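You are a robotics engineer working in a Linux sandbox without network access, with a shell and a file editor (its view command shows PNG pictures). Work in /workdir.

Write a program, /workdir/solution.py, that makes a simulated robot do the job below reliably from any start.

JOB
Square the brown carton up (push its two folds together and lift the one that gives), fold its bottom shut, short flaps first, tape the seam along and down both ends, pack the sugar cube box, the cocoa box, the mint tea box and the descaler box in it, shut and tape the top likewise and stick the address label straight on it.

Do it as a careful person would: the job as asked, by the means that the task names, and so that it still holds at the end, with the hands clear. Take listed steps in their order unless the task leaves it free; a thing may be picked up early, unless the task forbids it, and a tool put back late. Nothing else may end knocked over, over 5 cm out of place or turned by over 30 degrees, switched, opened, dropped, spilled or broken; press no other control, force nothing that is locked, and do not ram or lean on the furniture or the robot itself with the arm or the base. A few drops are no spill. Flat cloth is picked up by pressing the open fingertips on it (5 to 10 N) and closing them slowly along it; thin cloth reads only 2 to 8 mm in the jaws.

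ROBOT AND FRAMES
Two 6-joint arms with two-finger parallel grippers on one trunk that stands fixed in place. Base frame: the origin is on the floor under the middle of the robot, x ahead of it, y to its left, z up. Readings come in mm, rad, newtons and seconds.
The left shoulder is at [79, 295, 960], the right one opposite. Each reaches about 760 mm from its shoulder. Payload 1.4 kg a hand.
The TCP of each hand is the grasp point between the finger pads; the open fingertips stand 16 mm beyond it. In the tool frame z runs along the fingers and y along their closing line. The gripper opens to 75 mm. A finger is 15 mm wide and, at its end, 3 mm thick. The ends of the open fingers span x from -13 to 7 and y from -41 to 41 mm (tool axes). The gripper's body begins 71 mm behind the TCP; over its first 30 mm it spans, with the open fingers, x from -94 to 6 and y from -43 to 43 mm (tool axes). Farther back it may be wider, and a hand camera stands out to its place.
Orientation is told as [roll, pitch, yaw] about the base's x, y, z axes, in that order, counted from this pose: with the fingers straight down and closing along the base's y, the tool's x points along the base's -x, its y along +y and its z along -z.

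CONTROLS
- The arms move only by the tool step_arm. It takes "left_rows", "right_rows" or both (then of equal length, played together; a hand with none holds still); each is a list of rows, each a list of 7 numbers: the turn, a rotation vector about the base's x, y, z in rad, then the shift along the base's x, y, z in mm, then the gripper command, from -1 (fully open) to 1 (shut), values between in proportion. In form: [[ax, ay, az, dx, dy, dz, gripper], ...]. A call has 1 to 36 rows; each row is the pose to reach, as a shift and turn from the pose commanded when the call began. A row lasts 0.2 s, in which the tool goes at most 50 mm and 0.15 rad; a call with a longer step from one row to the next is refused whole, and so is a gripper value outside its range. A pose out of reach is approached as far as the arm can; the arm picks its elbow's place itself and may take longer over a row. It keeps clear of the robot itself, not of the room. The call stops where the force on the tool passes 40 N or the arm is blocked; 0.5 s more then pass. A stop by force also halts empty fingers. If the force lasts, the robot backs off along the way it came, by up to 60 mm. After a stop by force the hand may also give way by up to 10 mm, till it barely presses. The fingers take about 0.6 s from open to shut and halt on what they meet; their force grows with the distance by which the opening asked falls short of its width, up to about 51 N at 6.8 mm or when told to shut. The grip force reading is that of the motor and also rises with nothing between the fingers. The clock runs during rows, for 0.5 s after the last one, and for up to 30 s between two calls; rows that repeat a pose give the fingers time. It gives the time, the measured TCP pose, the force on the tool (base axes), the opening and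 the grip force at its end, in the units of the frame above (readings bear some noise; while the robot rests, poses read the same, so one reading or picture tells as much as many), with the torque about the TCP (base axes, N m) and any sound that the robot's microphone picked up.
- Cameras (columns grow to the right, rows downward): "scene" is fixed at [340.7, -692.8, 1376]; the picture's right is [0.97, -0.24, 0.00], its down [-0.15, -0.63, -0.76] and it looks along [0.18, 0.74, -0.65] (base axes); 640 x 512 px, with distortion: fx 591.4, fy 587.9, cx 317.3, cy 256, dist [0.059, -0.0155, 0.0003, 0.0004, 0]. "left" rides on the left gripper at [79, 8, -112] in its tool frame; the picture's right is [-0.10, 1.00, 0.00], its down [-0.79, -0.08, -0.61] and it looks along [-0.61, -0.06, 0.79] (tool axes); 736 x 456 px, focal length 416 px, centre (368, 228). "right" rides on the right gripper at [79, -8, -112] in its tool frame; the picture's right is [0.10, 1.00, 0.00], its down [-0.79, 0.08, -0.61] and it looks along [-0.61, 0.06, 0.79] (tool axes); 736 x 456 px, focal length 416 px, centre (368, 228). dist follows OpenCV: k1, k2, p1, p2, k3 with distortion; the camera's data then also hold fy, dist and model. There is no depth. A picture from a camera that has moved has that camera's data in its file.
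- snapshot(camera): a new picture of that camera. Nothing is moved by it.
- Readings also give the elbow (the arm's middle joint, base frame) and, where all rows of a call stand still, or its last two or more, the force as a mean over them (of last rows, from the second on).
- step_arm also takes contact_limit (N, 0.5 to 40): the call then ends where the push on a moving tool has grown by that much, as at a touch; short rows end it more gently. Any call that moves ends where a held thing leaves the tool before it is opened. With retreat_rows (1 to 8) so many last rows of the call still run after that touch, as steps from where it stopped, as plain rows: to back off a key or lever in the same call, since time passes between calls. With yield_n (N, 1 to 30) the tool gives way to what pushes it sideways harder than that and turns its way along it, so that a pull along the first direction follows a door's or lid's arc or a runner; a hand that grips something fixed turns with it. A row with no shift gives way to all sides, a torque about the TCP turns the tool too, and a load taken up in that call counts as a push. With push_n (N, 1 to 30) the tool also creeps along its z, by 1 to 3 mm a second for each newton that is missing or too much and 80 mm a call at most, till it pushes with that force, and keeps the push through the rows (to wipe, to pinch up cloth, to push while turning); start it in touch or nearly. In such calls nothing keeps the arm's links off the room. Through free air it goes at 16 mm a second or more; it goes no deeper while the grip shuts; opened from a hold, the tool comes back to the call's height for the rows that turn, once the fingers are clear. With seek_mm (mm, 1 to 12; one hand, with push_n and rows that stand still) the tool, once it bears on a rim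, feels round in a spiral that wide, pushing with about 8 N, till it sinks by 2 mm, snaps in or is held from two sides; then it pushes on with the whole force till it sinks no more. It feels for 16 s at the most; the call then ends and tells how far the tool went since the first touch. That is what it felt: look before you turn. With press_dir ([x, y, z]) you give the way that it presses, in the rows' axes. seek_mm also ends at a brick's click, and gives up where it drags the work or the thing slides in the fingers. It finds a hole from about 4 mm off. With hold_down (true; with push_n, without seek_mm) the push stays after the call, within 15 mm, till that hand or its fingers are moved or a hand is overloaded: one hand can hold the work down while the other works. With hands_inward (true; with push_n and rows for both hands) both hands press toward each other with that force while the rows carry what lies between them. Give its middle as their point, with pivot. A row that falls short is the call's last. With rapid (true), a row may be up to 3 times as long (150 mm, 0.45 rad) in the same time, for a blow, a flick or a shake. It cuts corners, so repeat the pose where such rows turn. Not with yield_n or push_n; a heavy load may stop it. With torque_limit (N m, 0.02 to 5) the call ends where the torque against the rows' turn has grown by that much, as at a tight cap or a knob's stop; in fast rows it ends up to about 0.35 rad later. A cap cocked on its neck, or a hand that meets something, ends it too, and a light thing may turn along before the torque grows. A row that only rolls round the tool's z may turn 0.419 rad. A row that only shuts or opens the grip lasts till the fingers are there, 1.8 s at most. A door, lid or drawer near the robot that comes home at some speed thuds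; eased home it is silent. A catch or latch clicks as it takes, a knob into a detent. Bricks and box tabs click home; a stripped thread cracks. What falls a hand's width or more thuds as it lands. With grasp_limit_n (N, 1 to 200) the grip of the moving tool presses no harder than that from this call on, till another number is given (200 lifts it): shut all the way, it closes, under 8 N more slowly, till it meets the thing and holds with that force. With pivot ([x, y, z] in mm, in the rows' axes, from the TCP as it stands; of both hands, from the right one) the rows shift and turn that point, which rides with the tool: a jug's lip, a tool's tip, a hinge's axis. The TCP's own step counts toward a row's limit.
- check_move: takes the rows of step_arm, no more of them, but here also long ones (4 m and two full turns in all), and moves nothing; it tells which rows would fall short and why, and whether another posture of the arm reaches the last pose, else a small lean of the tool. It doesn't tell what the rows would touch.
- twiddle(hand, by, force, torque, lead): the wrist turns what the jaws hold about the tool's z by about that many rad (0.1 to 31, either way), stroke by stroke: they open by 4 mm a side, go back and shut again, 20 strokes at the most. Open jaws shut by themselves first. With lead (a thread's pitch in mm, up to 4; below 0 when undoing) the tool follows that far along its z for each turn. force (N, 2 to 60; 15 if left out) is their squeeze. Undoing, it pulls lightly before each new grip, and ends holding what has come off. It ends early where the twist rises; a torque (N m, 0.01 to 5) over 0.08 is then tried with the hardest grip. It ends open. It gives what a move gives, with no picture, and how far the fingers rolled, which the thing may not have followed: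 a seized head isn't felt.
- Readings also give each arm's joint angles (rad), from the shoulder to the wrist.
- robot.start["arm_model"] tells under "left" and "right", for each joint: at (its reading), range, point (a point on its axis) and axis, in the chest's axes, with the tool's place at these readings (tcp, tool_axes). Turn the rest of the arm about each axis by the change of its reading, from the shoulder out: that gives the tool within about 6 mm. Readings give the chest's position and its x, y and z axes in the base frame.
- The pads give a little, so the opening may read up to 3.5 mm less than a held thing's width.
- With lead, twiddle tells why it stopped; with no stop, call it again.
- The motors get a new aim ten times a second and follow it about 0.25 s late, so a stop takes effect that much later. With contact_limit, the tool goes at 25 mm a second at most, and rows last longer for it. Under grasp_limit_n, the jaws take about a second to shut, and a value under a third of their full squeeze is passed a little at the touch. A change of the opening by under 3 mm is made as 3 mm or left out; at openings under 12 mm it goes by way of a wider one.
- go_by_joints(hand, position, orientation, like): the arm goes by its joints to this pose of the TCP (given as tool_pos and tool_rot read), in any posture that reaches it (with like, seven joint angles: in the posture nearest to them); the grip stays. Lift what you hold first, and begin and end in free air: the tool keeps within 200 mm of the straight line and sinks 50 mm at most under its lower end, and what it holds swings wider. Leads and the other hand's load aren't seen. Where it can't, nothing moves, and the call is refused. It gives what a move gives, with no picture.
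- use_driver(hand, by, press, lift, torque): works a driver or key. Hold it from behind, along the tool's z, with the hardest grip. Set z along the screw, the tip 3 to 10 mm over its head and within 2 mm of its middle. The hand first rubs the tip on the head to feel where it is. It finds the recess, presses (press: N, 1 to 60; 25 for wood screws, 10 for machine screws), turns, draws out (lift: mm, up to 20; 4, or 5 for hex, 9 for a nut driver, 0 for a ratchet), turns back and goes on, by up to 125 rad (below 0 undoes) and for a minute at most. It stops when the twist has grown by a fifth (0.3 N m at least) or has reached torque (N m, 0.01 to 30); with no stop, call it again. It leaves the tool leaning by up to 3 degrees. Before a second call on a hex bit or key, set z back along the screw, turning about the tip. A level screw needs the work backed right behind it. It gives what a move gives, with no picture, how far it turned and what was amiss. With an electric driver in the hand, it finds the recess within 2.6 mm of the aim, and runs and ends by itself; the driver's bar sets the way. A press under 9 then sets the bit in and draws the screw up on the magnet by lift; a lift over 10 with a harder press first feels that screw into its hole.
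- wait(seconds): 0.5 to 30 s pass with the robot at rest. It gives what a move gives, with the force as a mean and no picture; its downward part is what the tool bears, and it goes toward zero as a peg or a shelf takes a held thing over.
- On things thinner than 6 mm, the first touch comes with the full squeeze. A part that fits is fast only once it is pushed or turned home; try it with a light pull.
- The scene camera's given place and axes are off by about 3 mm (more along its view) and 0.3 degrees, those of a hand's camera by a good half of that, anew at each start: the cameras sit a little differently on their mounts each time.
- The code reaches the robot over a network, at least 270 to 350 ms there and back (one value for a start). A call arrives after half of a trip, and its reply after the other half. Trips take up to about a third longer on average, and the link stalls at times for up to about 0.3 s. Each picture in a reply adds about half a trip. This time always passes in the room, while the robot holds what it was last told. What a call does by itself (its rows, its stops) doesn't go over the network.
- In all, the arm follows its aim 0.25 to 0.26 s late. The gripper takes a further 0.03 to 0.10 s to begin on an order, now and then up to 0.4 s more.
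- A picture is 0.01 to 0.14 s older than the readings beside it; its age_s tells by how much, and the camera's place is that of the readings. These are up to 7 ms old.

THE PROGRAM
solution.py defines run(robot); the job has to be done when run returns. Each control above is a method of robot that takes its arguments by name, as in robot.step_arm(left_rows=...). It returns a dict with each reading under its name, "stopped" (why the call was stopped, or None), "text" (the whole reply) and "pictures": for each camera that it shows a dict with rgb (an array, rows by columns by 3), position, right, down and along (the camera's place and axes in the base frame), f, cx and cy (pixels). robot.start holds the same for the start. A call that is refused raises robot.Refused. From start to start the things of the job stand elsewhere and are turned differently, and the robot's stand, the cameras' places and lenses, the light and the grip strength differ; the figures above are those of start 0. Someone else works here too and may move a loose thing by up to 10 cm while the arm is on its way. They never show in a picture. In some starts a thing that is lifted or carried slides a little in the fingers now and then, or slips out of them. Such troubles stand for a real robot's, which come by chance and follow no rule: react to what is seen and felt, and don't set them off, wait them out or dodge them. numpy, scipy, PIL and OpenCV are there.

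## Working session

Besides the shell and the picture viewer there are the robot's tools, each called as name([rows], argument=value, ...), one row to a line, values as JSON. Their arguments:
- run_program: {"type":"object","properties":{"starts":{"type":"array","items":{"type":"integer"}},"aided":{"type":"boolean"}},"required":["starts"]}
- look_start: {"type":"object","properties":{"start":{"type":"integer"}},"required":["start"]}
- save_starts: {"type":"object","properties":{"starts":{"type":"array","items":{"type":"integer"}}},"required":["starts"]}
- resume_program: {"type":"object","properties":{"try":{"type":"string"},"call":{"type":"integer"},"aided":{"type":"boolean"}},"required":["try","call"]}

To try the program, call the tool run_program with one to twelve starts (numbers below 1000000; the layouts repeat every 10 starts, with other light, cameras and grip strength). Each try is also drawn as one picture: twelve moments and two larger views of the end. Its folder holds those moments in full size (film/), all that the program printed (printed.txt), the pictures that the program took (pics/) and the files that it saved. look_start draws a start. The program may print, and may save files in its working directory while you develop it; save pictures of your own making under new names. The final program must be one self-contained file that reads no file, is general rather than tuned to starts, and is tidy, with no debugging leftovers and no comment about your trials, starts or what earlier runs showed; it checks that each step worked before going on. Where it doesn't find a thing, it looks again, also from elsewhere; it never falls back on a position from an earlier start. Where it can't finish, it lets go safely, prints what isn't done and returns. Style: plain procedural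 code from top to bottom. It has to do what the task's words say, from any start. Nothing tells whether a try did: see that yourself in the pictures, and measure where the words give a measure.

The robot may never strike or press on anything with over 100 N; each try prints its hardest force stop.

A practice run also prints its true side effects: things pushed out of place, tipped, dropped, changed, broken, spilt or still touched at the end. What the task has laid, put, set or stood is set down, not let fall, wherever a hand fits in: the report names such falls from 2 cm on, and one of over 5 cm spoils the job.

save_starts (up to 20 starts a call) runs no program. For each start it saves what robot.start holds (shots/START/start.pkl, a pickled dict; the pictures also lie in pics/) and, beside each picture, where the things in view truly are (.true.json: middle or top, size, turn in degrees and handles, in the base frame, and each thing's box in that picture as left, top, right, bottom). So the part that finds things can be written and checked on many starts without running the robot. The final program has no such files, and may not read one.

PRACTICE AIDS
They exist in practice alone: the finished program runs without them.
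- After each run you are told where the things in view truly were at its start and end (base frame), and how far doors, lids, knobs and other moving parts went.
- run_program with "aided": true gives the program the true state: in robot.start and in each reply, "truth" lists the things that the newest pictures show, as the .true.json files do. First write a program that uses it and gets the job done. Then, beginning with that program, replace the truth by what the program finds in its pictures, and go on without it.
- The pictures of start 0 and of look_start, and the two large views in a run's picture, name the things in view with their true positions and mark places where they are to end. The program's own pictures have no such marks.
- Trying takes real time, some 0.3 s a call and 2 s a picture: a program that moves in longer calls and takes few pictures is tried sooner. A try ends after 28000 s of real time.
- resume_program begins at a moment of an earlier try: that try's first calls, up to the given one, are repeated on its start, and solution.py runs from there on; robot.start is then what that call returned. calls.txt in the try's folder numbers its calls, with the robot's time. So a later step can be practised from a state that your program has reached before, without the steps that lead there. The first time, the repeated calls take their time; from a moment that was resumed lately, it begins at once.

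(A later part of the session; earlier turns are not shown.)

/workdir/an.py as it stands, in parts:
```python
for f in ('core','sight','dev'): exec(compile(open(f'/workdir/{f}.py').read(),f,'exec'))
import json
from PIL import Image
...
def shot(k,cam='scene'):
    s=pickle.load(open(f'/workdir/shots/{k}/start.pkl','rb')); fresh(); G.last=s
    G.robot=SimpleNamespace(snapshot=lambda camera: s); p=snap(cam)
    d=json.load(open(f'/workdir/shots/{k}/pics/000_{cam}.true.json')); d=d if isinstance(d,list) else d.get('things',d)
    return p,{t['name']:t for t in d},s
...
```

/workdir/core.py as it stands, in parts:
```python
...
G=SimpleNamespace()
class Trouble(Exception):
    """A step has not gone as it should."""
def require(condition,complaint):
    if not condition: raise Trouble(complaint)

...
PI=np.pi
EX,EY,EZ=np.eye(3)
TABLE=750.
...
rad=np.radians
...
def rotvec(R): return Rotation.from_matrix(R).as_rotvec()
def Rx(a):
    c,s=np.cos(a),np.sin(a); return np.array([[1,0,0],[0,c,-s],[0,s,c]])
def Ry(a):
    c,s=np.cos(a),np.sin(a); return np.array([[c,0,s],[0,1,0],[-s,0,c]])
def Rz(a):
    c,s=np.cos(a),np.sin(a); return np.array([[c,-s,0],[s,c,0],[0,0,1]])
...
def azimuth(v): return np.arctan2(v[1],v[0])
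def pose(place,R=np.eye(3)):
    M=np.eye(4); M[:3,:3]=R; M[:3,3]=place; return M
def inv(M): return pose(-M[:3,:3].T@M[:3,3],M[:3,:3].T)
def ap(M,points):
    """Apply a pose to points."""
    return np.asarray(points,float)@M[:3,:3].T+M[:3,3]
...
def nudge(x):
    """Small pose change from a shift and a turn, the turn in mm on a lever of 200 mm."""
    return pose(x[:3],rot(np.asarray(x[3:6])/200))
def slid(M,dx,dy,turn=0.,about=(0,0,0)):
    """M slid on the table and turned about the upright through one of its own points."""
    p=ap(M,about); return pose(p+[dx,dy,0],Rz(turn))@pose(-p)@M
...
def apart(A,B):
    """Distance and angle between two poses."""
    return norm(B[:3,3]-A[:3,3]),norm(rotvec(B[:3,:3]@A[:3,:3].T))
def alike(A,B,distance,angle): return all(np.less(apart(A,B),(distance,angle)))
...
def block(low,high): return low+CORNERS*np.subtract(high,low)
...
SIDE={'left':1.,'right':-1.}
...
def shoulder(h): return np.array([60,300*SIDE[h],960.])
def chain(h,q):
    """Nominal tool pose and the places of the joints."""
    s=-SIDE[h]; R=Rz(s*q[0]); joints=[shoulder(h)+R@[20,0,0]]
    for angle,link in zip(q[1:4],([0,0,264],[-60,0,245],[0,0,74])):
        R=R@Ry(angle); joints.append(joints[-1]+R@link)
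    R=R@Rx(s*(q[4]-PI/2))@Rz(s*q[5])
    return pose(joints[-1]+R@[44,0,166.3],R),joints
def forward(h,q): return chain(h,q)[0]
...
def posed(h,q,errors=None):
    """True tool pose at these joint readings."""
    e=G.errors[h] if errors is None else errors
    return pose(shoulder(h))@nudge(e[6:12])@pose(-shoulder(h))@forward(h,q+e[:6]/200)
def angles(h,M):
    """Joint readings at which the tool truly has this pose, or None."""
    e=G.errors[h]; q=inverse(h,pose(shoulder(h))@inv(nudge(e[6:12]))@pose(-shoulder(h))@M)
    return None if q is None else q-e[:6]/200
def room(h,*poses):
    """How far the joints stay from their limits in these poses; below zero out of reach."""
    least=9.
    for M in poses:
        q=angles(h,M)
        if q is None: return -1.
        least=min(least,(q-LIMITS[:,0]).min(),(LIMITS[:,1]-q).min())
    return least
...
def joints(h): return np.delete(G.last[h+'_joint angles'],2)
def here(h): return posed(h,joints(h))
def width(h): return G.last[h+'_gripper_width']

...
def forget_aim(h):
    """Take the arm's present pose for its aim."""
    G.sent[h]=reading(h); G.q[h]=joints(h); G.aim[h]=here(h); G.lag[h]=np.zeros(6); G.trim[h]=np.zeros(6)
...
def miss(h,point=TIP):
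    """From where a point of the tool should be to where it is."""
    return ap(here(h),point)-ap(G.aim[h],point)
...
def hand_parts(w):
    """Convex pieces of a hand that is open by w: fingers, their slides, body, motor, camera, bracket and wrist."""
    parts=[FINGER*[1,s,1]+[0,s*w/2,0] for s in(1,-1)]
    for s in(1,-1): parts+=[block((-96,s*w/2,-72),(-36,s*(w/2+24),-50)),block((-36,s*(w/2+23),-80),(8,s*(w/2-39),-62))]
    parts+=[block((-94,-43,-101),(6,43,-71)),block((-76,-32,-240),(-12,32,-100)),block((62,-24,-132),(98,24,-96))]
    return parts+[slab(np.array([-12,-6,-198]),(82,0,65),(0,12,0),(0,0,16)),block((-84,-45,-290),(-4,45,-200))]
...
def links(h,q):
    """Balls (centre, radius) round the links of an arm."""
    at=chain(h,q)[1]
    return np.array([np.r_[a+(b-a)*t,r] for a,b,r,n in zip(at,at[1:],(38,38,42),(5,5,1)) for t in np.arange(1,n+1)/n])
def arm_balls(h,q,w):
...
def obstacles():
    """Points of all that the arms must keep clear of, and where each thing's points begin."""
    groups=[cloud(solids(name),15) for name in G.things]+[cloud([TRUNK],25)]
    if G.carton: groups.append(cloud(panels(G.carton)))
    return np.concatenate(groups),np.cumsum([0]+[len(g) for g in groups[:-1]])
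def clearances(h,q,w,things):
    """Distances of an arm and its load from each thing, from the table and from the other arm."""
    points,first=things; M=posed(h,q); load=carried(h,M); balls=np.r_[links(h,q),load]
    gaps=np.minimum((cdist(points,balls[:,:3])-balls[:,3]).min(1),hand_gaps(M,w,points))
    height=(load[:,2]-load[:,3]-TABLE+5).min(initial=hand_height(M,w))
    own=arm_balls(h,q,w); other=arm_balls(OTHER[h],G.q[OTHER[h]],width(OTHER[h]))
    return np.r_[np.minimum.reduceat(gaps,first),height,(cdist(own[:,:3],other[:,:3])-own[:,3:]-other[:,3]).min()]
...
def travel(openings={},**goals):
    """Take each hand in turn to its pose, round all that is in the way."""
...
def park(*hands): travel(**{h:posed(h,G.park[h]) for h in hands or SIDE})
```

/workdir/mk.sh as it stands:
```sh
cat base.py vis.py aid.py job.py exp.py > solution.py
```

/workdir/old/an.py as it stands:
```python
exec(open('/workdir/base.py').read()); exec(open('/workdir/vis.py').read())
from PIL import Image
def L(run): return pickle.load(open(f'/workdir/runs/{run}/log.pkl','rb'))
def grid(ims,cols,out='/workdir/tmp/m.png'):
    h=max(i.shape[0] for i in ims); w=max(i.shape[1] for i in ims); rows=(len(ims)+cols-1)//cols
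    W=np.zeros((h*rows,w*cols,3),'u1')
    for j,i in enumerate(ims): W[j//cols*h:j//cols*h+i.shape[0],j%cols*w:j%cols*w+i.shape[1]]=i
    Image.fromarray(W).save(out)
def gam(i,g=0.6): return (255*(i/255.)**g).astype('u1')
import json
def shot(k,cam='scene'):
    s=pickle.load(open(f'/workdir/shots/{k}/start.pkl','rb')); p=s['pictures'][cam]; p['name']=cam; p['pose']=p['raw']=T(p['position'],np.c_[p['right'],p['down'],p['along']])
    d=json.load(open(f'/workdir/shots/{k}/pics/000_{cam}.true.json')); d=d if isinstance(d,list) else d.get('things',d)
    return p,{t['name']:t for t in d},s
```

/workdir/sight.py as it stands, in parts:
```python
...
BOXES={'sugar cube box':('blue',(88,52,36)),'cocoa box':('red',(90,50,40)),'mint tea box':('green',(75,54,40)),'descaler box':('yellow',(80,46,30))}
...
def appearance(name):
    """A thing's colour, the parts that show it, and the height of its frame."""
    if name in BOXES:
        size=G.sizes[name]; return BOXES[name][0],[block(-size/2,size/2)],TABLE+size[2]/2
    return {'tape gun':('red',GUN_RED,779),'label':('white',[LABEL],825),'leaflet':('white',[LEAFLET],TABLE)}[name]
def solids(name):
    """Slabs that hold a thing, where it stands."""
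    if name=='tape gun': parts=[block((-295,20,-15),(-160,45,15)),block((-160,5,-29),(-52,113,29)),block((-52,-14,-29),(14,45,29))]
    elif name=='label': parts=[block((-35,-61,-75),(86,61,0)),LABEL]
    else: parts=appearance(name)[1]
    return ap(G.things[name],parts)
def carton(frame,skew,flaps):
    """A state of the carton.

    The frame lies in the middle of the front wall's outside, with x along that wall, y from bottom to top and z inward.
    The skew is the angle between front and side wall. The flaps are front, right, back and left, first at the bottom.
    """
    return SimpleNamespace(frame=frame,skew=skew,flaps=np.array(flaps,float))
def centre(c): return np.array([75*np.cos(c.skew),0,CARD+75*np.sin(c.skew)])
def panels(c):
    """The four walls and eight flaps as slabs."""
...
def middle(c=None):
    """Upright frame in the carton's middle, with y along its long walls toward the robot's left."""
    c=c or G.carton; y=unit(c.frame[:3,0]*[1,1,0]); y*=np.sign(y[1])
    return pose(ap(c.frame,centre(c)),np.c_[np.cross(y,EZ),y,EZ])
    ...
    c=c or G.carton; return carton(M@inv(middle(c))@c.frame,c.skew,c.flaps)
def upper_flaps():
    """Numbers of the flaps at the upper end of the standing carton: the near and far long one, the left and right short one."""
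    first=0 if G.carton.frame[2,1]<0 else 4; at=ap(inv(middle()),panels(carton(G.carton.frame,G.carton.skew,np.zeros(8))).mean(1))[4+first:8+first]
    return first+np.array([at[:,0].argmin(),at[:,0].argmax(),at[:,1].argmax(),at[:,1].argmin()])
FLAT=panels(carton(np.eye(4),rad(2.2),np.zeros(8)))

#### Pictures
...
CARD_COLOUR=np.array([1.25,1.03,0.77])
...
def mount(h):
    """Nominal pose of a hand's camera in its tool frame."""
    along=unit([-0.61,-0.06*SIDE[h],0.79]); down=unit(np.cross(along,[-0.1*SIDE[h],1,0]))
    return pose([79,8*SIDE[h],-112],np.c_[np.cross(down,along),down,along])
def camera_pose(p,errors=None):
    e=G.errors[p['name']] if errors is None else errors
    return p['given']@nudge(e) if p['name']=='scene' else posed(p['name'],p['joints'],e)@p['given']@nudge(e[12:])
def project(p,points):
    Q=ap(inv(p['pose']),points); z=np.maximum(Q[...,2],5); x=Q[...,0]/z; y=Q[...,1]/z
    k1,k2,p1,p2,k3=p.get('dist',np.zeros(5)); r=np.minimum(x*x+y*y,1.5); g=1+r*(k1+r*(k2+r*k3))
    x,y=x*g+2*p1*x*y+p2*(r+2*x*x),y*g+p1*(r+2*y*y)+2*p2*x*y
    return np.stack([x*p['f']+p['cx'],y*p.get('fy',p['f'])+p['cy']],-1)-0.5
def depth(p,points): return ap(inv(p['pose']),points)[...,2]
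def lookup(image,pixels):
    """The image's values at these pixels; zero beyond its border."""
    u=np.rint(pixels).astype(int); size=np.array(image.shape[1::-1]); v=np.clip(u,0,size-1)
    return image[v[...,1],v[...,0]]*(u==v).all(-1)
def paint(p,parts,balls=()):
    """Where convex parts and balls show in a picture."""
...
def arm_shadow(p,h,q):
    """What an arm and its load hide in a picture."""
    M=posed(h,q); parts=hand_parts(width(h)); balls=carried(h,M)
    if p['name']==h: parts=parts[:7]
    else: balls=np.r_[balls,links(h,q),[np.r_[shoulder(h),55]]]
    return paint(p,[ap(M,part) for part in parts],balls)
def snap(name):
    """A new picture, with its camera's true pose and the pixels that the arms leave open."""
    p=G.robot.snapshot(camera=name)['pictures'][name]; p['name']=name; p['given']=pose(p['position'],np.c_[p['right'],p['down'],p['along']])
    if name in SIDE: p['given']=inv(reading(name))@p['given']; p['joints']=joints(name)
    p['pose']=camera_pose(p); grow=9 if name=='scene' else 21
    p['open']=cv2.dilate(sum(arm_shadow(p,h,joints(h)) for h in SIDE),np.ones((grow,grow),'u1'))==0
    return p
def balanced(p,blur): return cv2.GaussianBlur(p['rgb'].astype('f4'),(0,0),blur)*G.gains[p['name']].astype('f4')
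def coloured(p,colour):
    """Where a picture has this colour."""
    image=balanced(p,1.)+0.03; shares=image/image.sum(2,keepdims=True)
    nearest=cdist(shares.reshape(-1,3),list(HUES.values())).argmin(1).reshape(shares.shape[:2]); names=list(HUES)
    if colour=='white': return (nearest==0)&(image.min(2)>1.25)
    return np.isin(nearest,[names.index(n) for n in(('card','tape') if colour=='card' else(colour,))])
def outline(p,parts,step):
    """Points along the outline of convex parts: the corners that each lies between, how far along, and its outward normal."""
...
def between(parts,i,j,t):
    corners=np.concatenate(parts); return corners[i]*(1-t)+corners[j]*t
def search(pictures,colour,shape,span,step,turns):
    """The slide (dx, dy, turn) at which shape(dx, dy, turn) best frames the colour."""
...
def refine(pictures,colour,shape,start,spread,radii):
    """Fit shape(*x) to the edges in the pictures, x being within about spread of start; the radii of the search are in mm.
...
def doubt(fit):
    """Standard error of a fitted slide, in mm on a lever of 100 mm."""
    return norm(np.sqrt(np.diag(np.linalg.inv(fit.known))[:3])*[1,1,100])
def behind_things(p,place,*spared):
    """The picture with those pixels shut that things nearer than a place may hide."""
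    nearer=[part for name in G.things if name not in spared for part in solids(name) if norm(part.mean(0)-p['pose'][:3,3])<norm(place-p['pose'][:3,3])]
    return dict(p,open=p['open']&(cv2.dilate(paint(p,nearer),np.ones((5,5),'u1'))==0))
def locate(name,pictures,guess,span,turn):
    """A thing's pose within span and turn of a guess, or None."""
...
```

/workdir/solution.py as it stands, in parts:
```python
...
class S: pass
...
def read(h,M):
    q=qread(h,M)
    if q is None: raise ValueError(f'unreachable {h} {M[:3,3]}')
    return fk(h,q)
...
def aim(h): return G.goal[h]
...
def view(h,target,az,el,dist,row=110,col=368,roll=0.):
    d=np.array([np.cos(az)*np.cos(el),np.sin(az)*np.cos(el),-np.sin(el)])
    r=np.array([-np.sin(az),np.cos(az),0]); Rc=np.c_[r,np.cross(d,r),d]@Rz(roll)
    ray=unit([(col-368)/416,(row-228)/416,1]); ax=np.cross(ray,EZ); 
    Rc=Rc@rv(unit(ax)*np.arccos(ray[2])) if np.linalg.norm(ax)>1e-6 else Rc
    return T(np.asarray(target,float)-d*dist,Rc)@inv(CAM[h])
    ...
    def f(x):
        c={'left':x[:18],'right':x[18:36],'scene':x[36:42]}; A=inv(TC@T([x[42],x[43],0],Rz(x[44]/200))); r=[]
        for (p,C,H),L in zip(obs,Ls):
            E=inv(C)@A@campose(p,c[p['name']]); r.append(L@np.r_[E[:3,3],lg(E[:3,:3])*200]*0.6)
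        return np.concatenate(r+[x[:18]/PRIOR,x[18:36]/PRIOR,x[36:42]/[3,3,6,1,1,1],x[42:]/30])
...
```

View /workdir/tmp/m.png

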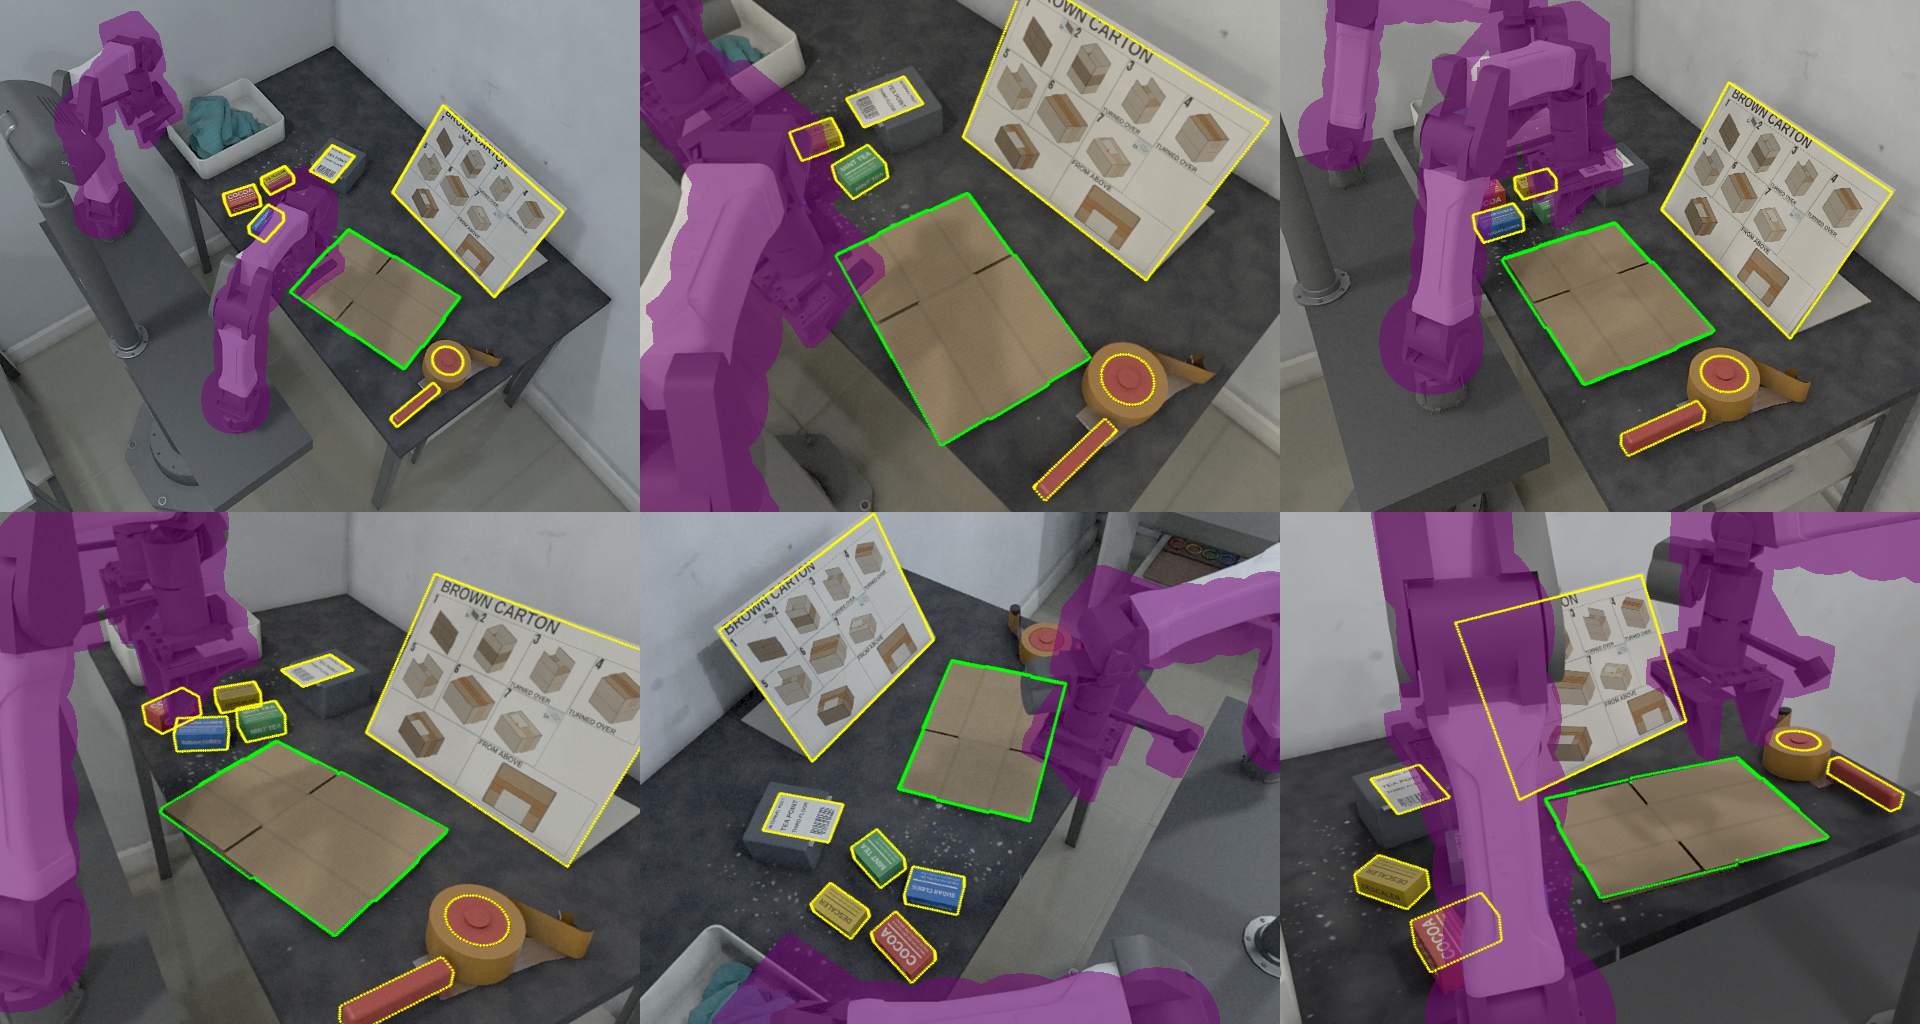

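```bash
cd /workdir && python3 - <<'EOF'
s=open('core.py').read()
s=s.replace("""    R=R@Rx(s*(q[4]-PI/2))@Rz(s*q[5])
    return pose(joints[-1]+R@[44,0,166.3],R),joints""","""    joints.append(joints[-1]-R[:,0]*52); R=R@Rx(s*(q[4]-PI/2))@Rz(s*q[5])
    return pose(joints[3]+R@[44,0,166.3],R),joints""").replace('"""Nominal tool pose and the places of the joints."""','"""Nominal tool pose, and the places of the joints and of the wrist motor."""').replace("(38,38,42),(5,5,1))","(40,40,42,36),(5,5,1,1))")
open('core.py','w').write(s)
s=open('sight.py').read()
s=s.replace('''def upper_flaps():''','''def lying(c): return abs(c.frame[2,1])<0.5
def upper_flaps(c):''').replace("first=0 if G.carton.frame[2,1]<0 else 4; at=ap(inv(middle()),panels(carton(G.carton.frame,G.carton.skew,np.zeros(8))).mean(1))","first=0 if c.frame[2,1]<0 else 4; at=ap(inv(middle(c)),panels(carton(c.frame,c.skew,np.zeros(8))).mean(1))")
s=s.replace('''FLAT=panels(carton(np.eye(4),rad(2.2),np.zeros(8)))
''','''def folded(flaps,angle):
    """The carton as it would be with these flaps at this angle."""
    c=carton(G.carton.frame,G.carton.skew,G.carton.flaps); c.flaps[flaps]=angle; return c
def flat(frame): return carton(frame,rad(2.2),np.zeros(8))
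''')
s=s.replace("""    p['open']=cv2.dilate(sum(arm_shadow(p,h,joints(h)) for h in SIDE),np.ones((grow,grow),'u1'))==0
""","""    p['open']=cv2.dilate(sum(arm_shadow(p,h,joints(h)) for h in SIDE),np.ones((grow,grow),'u1'))==0
    keep_picture(p)
""")
s+='''def fit_carton(pictures,c,span):
    """Fit a state of the carton to the pictures: its place, and its skew where it lies or else its upper flaps."""
    def state(dx,dy,turn,*bends):
        new=carton(slid(c.frame,dx,dy,turn,centre(c)),c.skew,c.flaps)
        if bends and lying(c): new.skew=max(c.skew+bends[0],0.03)
        elif bends: new.flaps[loose]+=bends
        return new
    def shape(*x): return panels(state(*x))
    def cover(x):
        """Card within the outline less all else within it, in square mm."""
        parts=shape(*x); return sum((paint(p,parts)*weight).sum() for p,weight in zip(pictures,weights))/len(pictures)
    loose=[0] if lying(c) else upper_flaps(c); place=ap(c.frame,centre(c))
    pictures=[behind_things(p,place) for p in pictures]
    for p in pictures:
        if p['name']=='scene': p['open']&=~G.drawings
    weights=[(coloured(p,'card')*2.-1)*p['open']*(depth(p,place)/p['f'])**2 for p in pictures]
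    x=np.r_[search(pictures,'card',shape,span,14,np.linspace(-0.7,0.7,15)),np.zeros(len(loose))]
    for k,axis in zip(loose,np.eye(len(x))[3:]):
        bends=np.arange(-0.4,0.41,0.1) if lying(c) else np.r_[0,np.arange(-1.4,1.8,0.15)-c.flaps[k]]
        x=x+axis*max(bends,key=lambda bend: cover(x+axis*bend)-700*abs(bend))
    fit=refine(pictures,'card',shape,x,[30,30,0.3]+[0.1]*len(loose),(14,7,4,2.5))
    fit.carton=state(*fit.x); fit.cover=cover(fit.x); fit.good=fit.agree>0.6 and fit.seen>0.35 and doubt(fit)<3
    log('  carton',[p['name'] for p in pictures],fit.x[:2],np.degrees(fit.x[2:]),'seen %.2f agree %.2f doubt %.1f cover %.0f'%(fit.seen,fit.agree,doubt(fit),fit.cover))
    return fit

#### Looking
# Where things are first looked for, how far round that, and by how much they may be turned.
USUAL={'leaflet':((710,-80),160,0.45),'tape gun':((630,-440),170,0.6),'label':((630,220),170,0.7),**{name:((440,240),240,PI/2) for name in sorted(BOXES,reverse=True)}}
def looking(h,target,heading,elevation,distance,row=110,roll=0.):
    """Tool pose whose camera has the target in this row, above the fingers."""
    along=Rz(heading)@Ry(elevation)@EX; right=Rz(heading)@EY
    R=np.c_[right,np.cross(along,right),along]@Rz(roll)@Rx(np.arctan2(row-228,416))
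    return pose(target-along*distance,R)@inv(mount(h))
def overlook(h,target,distance,aside=0.,elevation=1.15):
    """A picture of the target from a free pose of a hand, or None where there is none."""
    things=obstacles(); heading=azimuth(target-shoulder(h))+aside
    ways=product(np.arange(-1.2,1.21,0.3),np.arange(-0.45,0.31,0.15),(1,1.2,0.85,1.45))
    for turn,rise,scale in sorted(ways,key=lambda way: abs(way[0])*0.4+abs(way[1])+abs(way[2]-1)):
        M=looking(h,target,heading+turn,elevation+rise,distance*scale)
        if room(h,M)>0.1 and M[0,3]>180 and M[2,3]>TABLE+120 and clearances(h,angles(h,M),75,things).min()>25:
            travel(**{h:M},openings={h:75}); return snap(h)
    return None
def glances(h,target,distance):
    """Pictures of the surroundings of a place, each from elsewhere."""
    for offset,aside,scale in(((0,0),0,1),((0,0),0.7,1.3),((80,0),-0.7,1.3),((-80,80),0,1.3),((-80,-80),0,1.3),((80,80),0,1.3)):
        p=overlook(h,target+np.r_[offset,0],distance*scale,aside)
        if p is not None: yield p
def find(name,scene=None):
    """Find a thing in a picture of the scene, or else with a hand's camera."""
    place,span,turn=USUAL[name]; guess=G.things.get(name,pose([*place,TABLE])); h='right' if name in('tape gun','leaflet') else 'left'
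    target=ap(guess,np.concatenate(appearance(name)[1]).mean(0)); M=locate(name,[scene or snap('scene')],guess,span,turn)
    if M is None:
        for p in glances(h,target,350):
            M=locate(name,[p],guess,span,turn)
            if M is not None: break
    require(M is not None,f'the {name} is not to be seen'); G.things[name]=M; compare(name)
def spot(name,h):
    """Take a thing's place anew from a hand close over it. It must still be about where it was."""
    M=locate(name,[snap(h)],G.things[name],20,0.2)
    require(M is not None and alike(M,G.things[name],25,0.25),f'the {name} has been moved'); G.things[name]=M; compare(name)
def see_carton(*states,span=130):
    """Find the carton, which is in one of these states; where the arms hide it, look again and from elsewhere."""
    def judge(pictures):
        fit=max((fit_carton(pictures,c,span) for c in states),key=lambda fit: fit.cover)
        if fit.good: G.carton=fit.carton; G.outcomes=[]; compare('carton')
        return fit.good
    if judge([snap('scene')]): return
    park(); scene=snap('scene')
    if judge([scene]): return
    for h in SIDE:
        for p in glances(h,ap(states[0].frame,centre(states[0])),450):
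            if judge([scene,p]): return
        park(h)
    raise Trouble('the carton is not to be seen')
def confirm_carton():
    """With the hands about to touch it, check that the carton has not been moved meanwhile."""
    fit=fit_carton([snap('scene')],G.carton,130); same=alike(middle(fit.carton),middle(),8,0.07); compare('carton',fit.carton)
    require(same or not fit.good and fit.seen<0.5,'the carton is not where it was')
def choose_parking(p):
    """For each arm, the posture out of the way that hides least of the table from the scene camera."""
    table=paint(p,[block((280,-430,TABLE),(660,330,TABLE+150))])
    postures=[np.r_[swing,bends,PI/2,0] for swing in(-0.9,-1.4,-0.4) for bends in((0,1.7,1.2),(-0.5,2.1,1.2))]
    for h in SIDE: G.park[h]=min(postures,key=lambda q: (arm_shadow(p,h,q)&table).sum()+400*abs(q[0]+0.9))
def survey():
    """Find the flat carton and all the other things."""
    park(); p=snap('scene'); G.drawings=np.zeros_like(p['open']); G.things.clear()
    see_carton(G.carton or flat(pose([470,-30,TABLE],Rz(-PI/2))),span=200); balance(p,G.carton); compare('carton')
    for name in USUAL: find(name,p)
    drawn=coloured(p,'card')&(paint(p,solids('leaflet'))>0)
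    G.drawings=cv2.dilate(drawn.astype('u1'),np.ones((5,5),'u1'))>0
def balance(p,c):
    """Set a camera's colours by the card."""
    G.gains[p['name']]=CARD_COLOUR/np.median(p['rgb'][(paint(p,panels(c))>0)&p['open']],0)

#### Calibration
# Expected size of an arm's errors: six joint offsets, then shift and turn of its base and of its camera.
ARM_SPREAD=np.array([2.5,6,6,8,6,8,10,5,4,1.5,3,1.5,2,2,3,0.8,0.8,0.8])
SCENE_SPREAD=np.array([3,3,6,1,1,1])
def aloft(h,q):
    """Whether a hand is well above all that stands on the table, and over the middle of it."""
    points=ap(forward(h,q),np.concatenate(hand_parts(75)))
    return points[:,2].min()>TABLE+100 and 170<points[:,0].min() and points[:,0].max()<630 and (points[:,1]*SIDE[h]).min()>-280
def calibration_views(h,p,count):
    """Postures from which a hand's camera sees the flat carton, chosen to tell most about the arm's errors."""
    random=np.random.default_rng(1); parts=panels(G.carton); options=[]
    for _ in range(4000):
        target=ap(G.carton.frame,[*random.uniform([0,-70],[150,70]),0])
        turn,*way=random.uniform([-1.7,0.7,230,70,-0.9],[1.7,1.7,430,150,0.9])
        M=looking(h,target,azimuth(target-shoulder(h))+turn,*way)
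        if room(h,M)<0.12 or not aloft(h,angles(h,M)): continue
        q=angles(h,M); view=dict(p,pose=M@mount(h)); i,j,t,normals=outline(view,parts,20); points=between(parts,i,j,t); pixels=project(view,points)
        shown=lookup(p['open'],pixels)
        def moved(camera): return ((project(dict(p,pose=camera),points)-pixels)*normals).sum(1)[shown]
        own=np.array([moved(view['pose']@nudge(d)) for d in np.eye(6)])
        if shown.mean()<0.4 or np.linalg.eigvalsh(own@own.T)[0]<0.04: continue
        effect=np.array([moved(posed(h,q,G.errors[h]+d)@mount(h)@nudge(d[12:])) for d in np.diag(ARM_SPREAD)/10])
        options.append((q,effect@effect.T*3))
        if len(options)==80: break
    known=np.eye(18); chosen=[]
    for _ in range(min(count,len(options))):
        q,gain=options.pop(np.argmax([np.linalg.slogdet(known+gain)[1] for _,gain in options])); known=known+gain; chosen.append(q)
    return chosen
def resect(p,radii):
    """A camera's pose in the flat carton's frame from one picture, with the weights that it deserves; or None."""
    given=inv(G.carton.frame)@p['pose']; parts=panels(flat(np.eye(4)))
    fit=refine([p],'card',lambda *x: ap(p['pose']@inv(given@nudge(x)),parts),np.zeros(6),[40]*6,radii)
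    if fit.agree<0.7: return None
    noise=np.linalg.inv(fit.known)*(2.5/4)**-2+np.diag([.5,.5,.5,1,1,1])*(0.02 if p['name']=='scene' else 0.3)
    return p,given@nudge(fit.x),np.linalg.cholesky(np.linalg.inv(noise)).T*0.6
def adjust(sightings):
    """Fit the errors of both arms and of the scene camera, and the carton's place, to all the sightings."""
    def misfit(x):
        errors=dict(zip(('left','right','scene'),np.split(x[:42],[18,36]))); back=inv(slid(G.carton.frame,*x[42:44],x[44]/200)); terms=[]
        for p,seen,weights in sightings:
            E=inv(seen)@back@camera_pose(p,errors[p['name']]); terms.append(weights@np.r_[E[:3,3],rotvec(E[:3,:3])*200])
        return np.concatenate(terms+[x/np.r_[ARM_SPREAD,ARM_SPREAD,SCENE_SPREAD,30,30,30]])
    fit=least_squares(misfit,np.r_[G.errors['left'],G.errors['right'],G.errors['scene'],0,0,0],loss='soft_l1',f_scale=2,max_nfev=10); x=fit.x
    G.errors=dict(zip(('left','right','scene'),np.split(x[:42],[18,36]))); G.carton=flat(slid(G.carton.frame,*x[42:44],x[44]/200))
    for h in SIDE: G.aim[h]=posed(h,G.q[h])
    log('  adjust',len(sightings),'rms %.2f'%np.sqrt(np.mean(fit.fun**2)))
def calibrate():
    """Learn where the arms and cameras truly are by looking at the flat carton from many postures."""
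    G.errors={'left':np.zeros(18),'right':np.zeros(18),'scene':np.zeros(6)}; park(); first=snap('scene')
    darkest=first['rgb'].min(2); G.gains['scene']=2.25/np.median(first['rgb'][darkest>np.percentile(darkest,93)],0)
    G.carton=G.carton or flat(pose([470,-30,TABLE],Rz(-PI/2))); see_carton(G.carton,span=200); G.carton=flat(G.carton.frame); balance(first,G.carton)
    sightings=[s for s in[resect(behind_things(first,G.carton.frame[:3,3]),(6,4,2.5))] if s]
    for h in('right','left'):
        views=calibration_views(h,snap(h),12); before=len(sightings); log('  views',len(views))
        while views:
            q=views.pop(np.argmin([abs(q-G.q[h]).max() for q in views]))
            if not all(aloft(h,between) for between in np.linspace(G.q[h],q,10)): travel(**{h:posed(h,np.array([0.3,0.2,1.5,1.2,PI/2,0]))})
            travel(**{h:posed(h,q)}); p=snap(h)
            if len(sightings)==before: balance(p,G.carton)
            sighting=resect(p,(40,24,12,6,3,2))
            if sighting:
                sightings.append(sighting); balance(p,G.carton)
                if len(sightings)-before<4: adjust(sightings)
        park(h); require(len(sightings)-before>=6,f'the {h} camera did not find the carton often enough'); adjust(sightings)
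    fit=fit_carton([snap('scene')],G.carton,130); log('  errors',G.errors)
    require(not fit.good or alike(fit.carton.frame,G.carton.frame,8,0.04),'the carton has been moved')
'''
open('sight.py','w').write(s)
EOF
cat > main.py <<'EOF'

#### The job
def begin(robot):
    G.robot=robot; G.last=robot.start; G.errors={'left':np.zeros(18),'right':np.zeros(18),'scene':np.zeros(6)}
    G.sent,G.q,G.aim,G.lag,G.trim,G.park,G.things={},{},{},{},{},{},{}
    G.opening={h:75. for h in SIDE}; G.weight={h:(0,None) for h in SIDE}; G.load={h:np.zeros((0,4)) for h in SIDE}; G.adrift=set()
    G.gains={name:np.full(3,1/80) for name in('scene',*SIDE)}; G.carton=None; G.outcomes=[]
    G.sizes={name:np.array(size,float) for name,(_,size) in BOXES.items()}
    for h in SIDE: forget_aim(h)
    p=snap('scene'); G.drawings=np.zeros_like(p['open']); choose_parking(p)
EOF
cat > dev.py <<'EOF'

import pickle,os,time,traceback
np.set_printoptions(precision=1,suppress=True,linewidth=220)
LOGF=[]; PICS=[]; DEV=SimpleNamespace(n=0,truth={},stage='')
def log(*a):
    if not LOGF: LOGF.append(open('dbg.txt','w'))
    print(*a,file=LOGF[0],flush=True)
class Spy:
    def __init__(s,r): s.r=r; s.start=r.start; s.Refused=getattr(r,'Refused',KeyError)
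    def __getattr__(s,name):
        def call(**k):
            DEV.n+=1; r=getattr(s.r,name)(**k)
            if name=='snapshot': DEV.truth={t['name']:t for t in r.get('truth',[])}; return r
            extra=[l for l in r['text'].split('\n') if not l.startswith(('left_','right_','chest','clock','left joints','right joints'))]
            hs=[h for h in SIDE if h+'_rows' in k or k.get('hand')==h]; old=G.last; G.last=r
            log(f'#{DEV.n} t={r["clock"]:.0f}',*[f'{h[0].upper()} {here(h)[:3,3]} e={miss(h)} F={np.array(r.get(h+"_mean force",r[h+"_wrist_force"]))} w={width(h)};' for h in hs],extra or '')
            G.last=old; return r
        return call
def keep_picture(p):
    if 'keep' in vars(DEV): PICS.append(dict(n=DEV.n,stage=DEV.stage,p={k:v for k,v in p.items() if k!='open'},open=np.packbits(p['open']),truth=DEV.truth,G=pickle.dumps({k:v for k,v in vars(G).items() if k not in('robot','drawings')})))
def dump(): pickle.dump(PICS,open('log.pkl','wb'))
def save(name):
    pickle.dump((DEV.n,{k:v for k,v in vars(G).items() if k!='robot'}),open(f'st_{name}.pkl','wb')); log('SAVED',name,'call',DEV.n)
def load(robot,path):
    DEV.n,d=pickle.load(open('/workdir/runs/'+path+'.pkl','rb')); vars(G).update(d); G.robot=Spy(robot)
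def true_carton(truth,c):
    t={k.replace('brown carton','').strip():v for k,v in truth.items() if k.startswith('brown carton')}; skew=c.skew; fl=c.flaps.copy()
    for n in ('left wall','right wall'):
        if n in t: skew=rad(t[n]['now'])
    if 'back wall' in t: skew=PI-rad(t['back wall']['now'])
    keys=['','right wall','back wall','left wall']+[f'{n} {e} flap' for e in('bottom','top') for n in('front','right','back','left')]
    for i,k in enumerate(keys[4:]):
        if k in t: fl[i]=rad(t[k]['now'])
    P=panels(carton(np.eye(4),skew,fl)).mean(1); idx=[i for i,k in enumerate(keys) if k in t]
    if len(idx)<3: return None
    A=P[idx]; B=np.array([t[keys[i]]['centre'] for i in idx]); R,_=Rotation.align_vectors(B-B.mean(0),A-A.mean(0))
    return carton(pose(B.mean(0)-R.apply(A.mean(0)),R.as_matrix()),skew,fl)
def true_thing(truth,name):
    t=truth.get({'tape gun':'red tape gun','label':'address label'}.get(name,name))
    if t is None: return None
    M=pose(t['centre'],Rz(rad(t['yaw'])))
    return M@pose([141.5,-51,0]) if name=='tape gun' else M@pose([0,0,0],Rz(PI/2)) if name=='label' else M
def compare(name,c=None):
    d=np.degrees
    if name=='carton':
        c=c or G.carton; t=true_carton(DEV.truth,c); M=middle(c); out=['  SEE carton',M[:3,3].round(),round(d(azimuth(M[:3,1]))),'sk',round(d(c.skew)),d(c.flaps).round().astype(int)]
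        if t: N=middle(t); out+=['err',M[:3,3]-N[:3,3],round(d(azimuth(M[:3,1])-azimuth(N[:3,1])),1),'true sk',round(d(t.skew)),d(t.flaps).round().astype(int),'tilt',round(d(apart(pose([0,0,0],inv(N)[:3,:3]@t.frame[:3,:3]),pose([0,0,0],inv(M)[:3,:3]@c.frame[:3,:3]))[1]))]
        return log(*out)
    M=G.things[name]; N=true_thing(DEV.truth,name)
    log('  SEE',name,M[:3,3].round(),round(d(azimuth(M[:3,0]))),*([] if N is None else ['err',(inv(N)@M)[:3,3],round((d(azimuth((inv(N)@M)[:3,0]))+90)%180-90,1)]))
EOF
cat > steps.py <<'EOF'
EOF
cat > exp.py <<'EOF'
def run(robot):
    DEV.keep=1
    try:
        begin(Spy(robot)); log(G.park); calibrate(); survey(); save('cal')
        for name in USUAL:
            h='right' if name in('tape gun','leaflet') else 'left'
            p=overlook(h,ap(G.things[name],np.concatenate(appearance(name)[1]).mean(0)),260 if h=='left' else 350)
            if p: spot(name,h)
    except Exception: log(traceback.format_exc())
    dump()
EOF
echo 'cat core.py sight.py steps.py main.py dev.py exp.py > solution.py' > mk.sh; sh mk.sh
cat > t.py <<'EOF'
exec(open('an.py').read()); exec(open('main.py').read())
for k in range(10):
    p,t,s=shot(k); v=p['rgb'].reshape(-1,3); br=v.min(1); G.gains['scene']=2.25/np.median(v[br>np.percentile(br,93)],0); G.drawings=np.zeros_like(p['open']); G.park={}; choose_parking(p)
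    t0=time.time(); f=fit_carton([p],flat(pose([470,-30,TABLE],Rz(-PI/2))),200); G.carton=f.carton; t1=time.time()
    print(k,[len(calibration_views(h,snap(h),100)) for h in SIDE],'%.1f %.1f'%(t1-t0,time.time()-t1),G.park)
EOF
sed -i 's/^import json/import json\nDEV.truth={}/' an.py; python3 t.py
```

```text
  carton ['scene'] [ 17.5 -20.6] [-16.    0.9] seen 1.00 agree 0.84 doubt 0.4 cover 72536
0 [80, 80] 0.4 2.0 {'left': array([-0.9,  0. ,  1.7,  1.2,  1.6,  0. ]), 'right': array([-0.9, -0.5,  2.1,  1.2,  1.6,  0. ])}
  carton ['scene'] [27.8 36.4] [-20.6  -5.7] seen 1.00 agree 0.82 doubt 0.3 cover 69012
1 [80, 80] 0.5 2.2 {'left': array([-0.9,  0. ,  1.7,  1.2,  1.6,  0. ]), 'right': array([-0.9,  0. ,  1.7,  1.2,  1.6,  0. ])}
  carton ['scene'] [-14.5  76.6] [-0.1 -0.5] seen 1.00 agree 0.91 doubt 0.2 cover 67712
2 [80, 80] 0.5 2.1 {'left': array([-0.9,  0. ,  1.7,  1.2,  1.6,  0. ]), 'right': array([-0.9, -0.5,  2.1,  1.2,  1.6,  0. ])}
  carton ['scene'] [ -0.3 -10.7] [-8.8 -5.7] seen 1.00 agree 0.82 doubt 0.3 cover 69854
3 [80, 80] 0.5 2.3 {'left': array([-0.9,  0. ,  1.7,  1.2,  1.6,  0. ]), 'right': array([-0.9, -0.5,  2.1,  1.2,  1.6,  0. ])}
  carton ['scene'] [-68.9 -29.9] [-0.  -0.5] seen 1.00 agree 0.93 doubt 0.3 cover 73624
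4 [80, 80] 0.5 2.2 {'left': array([-0.9,  0. ,  1.7,  1.2,  1.6,  0. ]), 'right': array([-0.9, -0.5,  2.1,  1.2,  1.6,  0. ])}
  carton ['scene'] [ 56.9 -84.3] [16.  -0.5] seen 0.79 agree 0.97 doubt 0.3 cover 73191
5 [80, 80] 0.5 2.6 {'left': array([-0.9,  0. ,  1.7,  1.2,  1.6,  0. ]), 'right': array([-1.4, -0.5,  2.1,  1.2,  1.6,  0. ])}
  carton ['scene'] [-43.2  14.3] [19.3 -0.5] seen 0.86 agree 0.95 doubt 0.3 cover 79593
6 [80, 80] 0.4 2.0 {'left': array([-0.9,  0. ,  1.7,  1.2,  1.6,  0. ]), 'right': array([-0.9,  0. ,  1.7,  1.2,  1.6,  0. ])}
  carton ['scene'] [46.3 -7. ] [-8.   0.2] seen 1.00 agree 0.98 doubt 0.3 cover 79782
7 [80, 80] 0.4 2.2 {'left': array([-0.9,  0. ,  1.7,  1.2,  1.6,  0. ]), 'right': array([-0.9,  0. ,  1.7,  1.2,  1.6,  0. ])}
  carton ['scene'] [-39.6  35.3] [14.4  0.3] seen 1.00 agree 0.92 doubt 0.4 cover 63784
8 [80, 80] 0.5 2.0 {'left': array([-0.9,  0. ,  1.7,  1.2,  1.6,  0. ]), 'right': array([-0.9, -0.5,  2.1,  1.2,  1.6,  0. ])}
  carton ['scene'] [-22.7 -13.1] [-7.2 -5.7] seen 1.00 agree 0.95 doubt 0.3 cover 79269
9 [80, 80] 0.4 2.3 {'left': array([-0.9,  0. ,  1.7,  1.2,  1.6,  0. ]), 'right': array([-0.9,  0. ,  1.7,  1.2,  1.6,  0. ])}
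```

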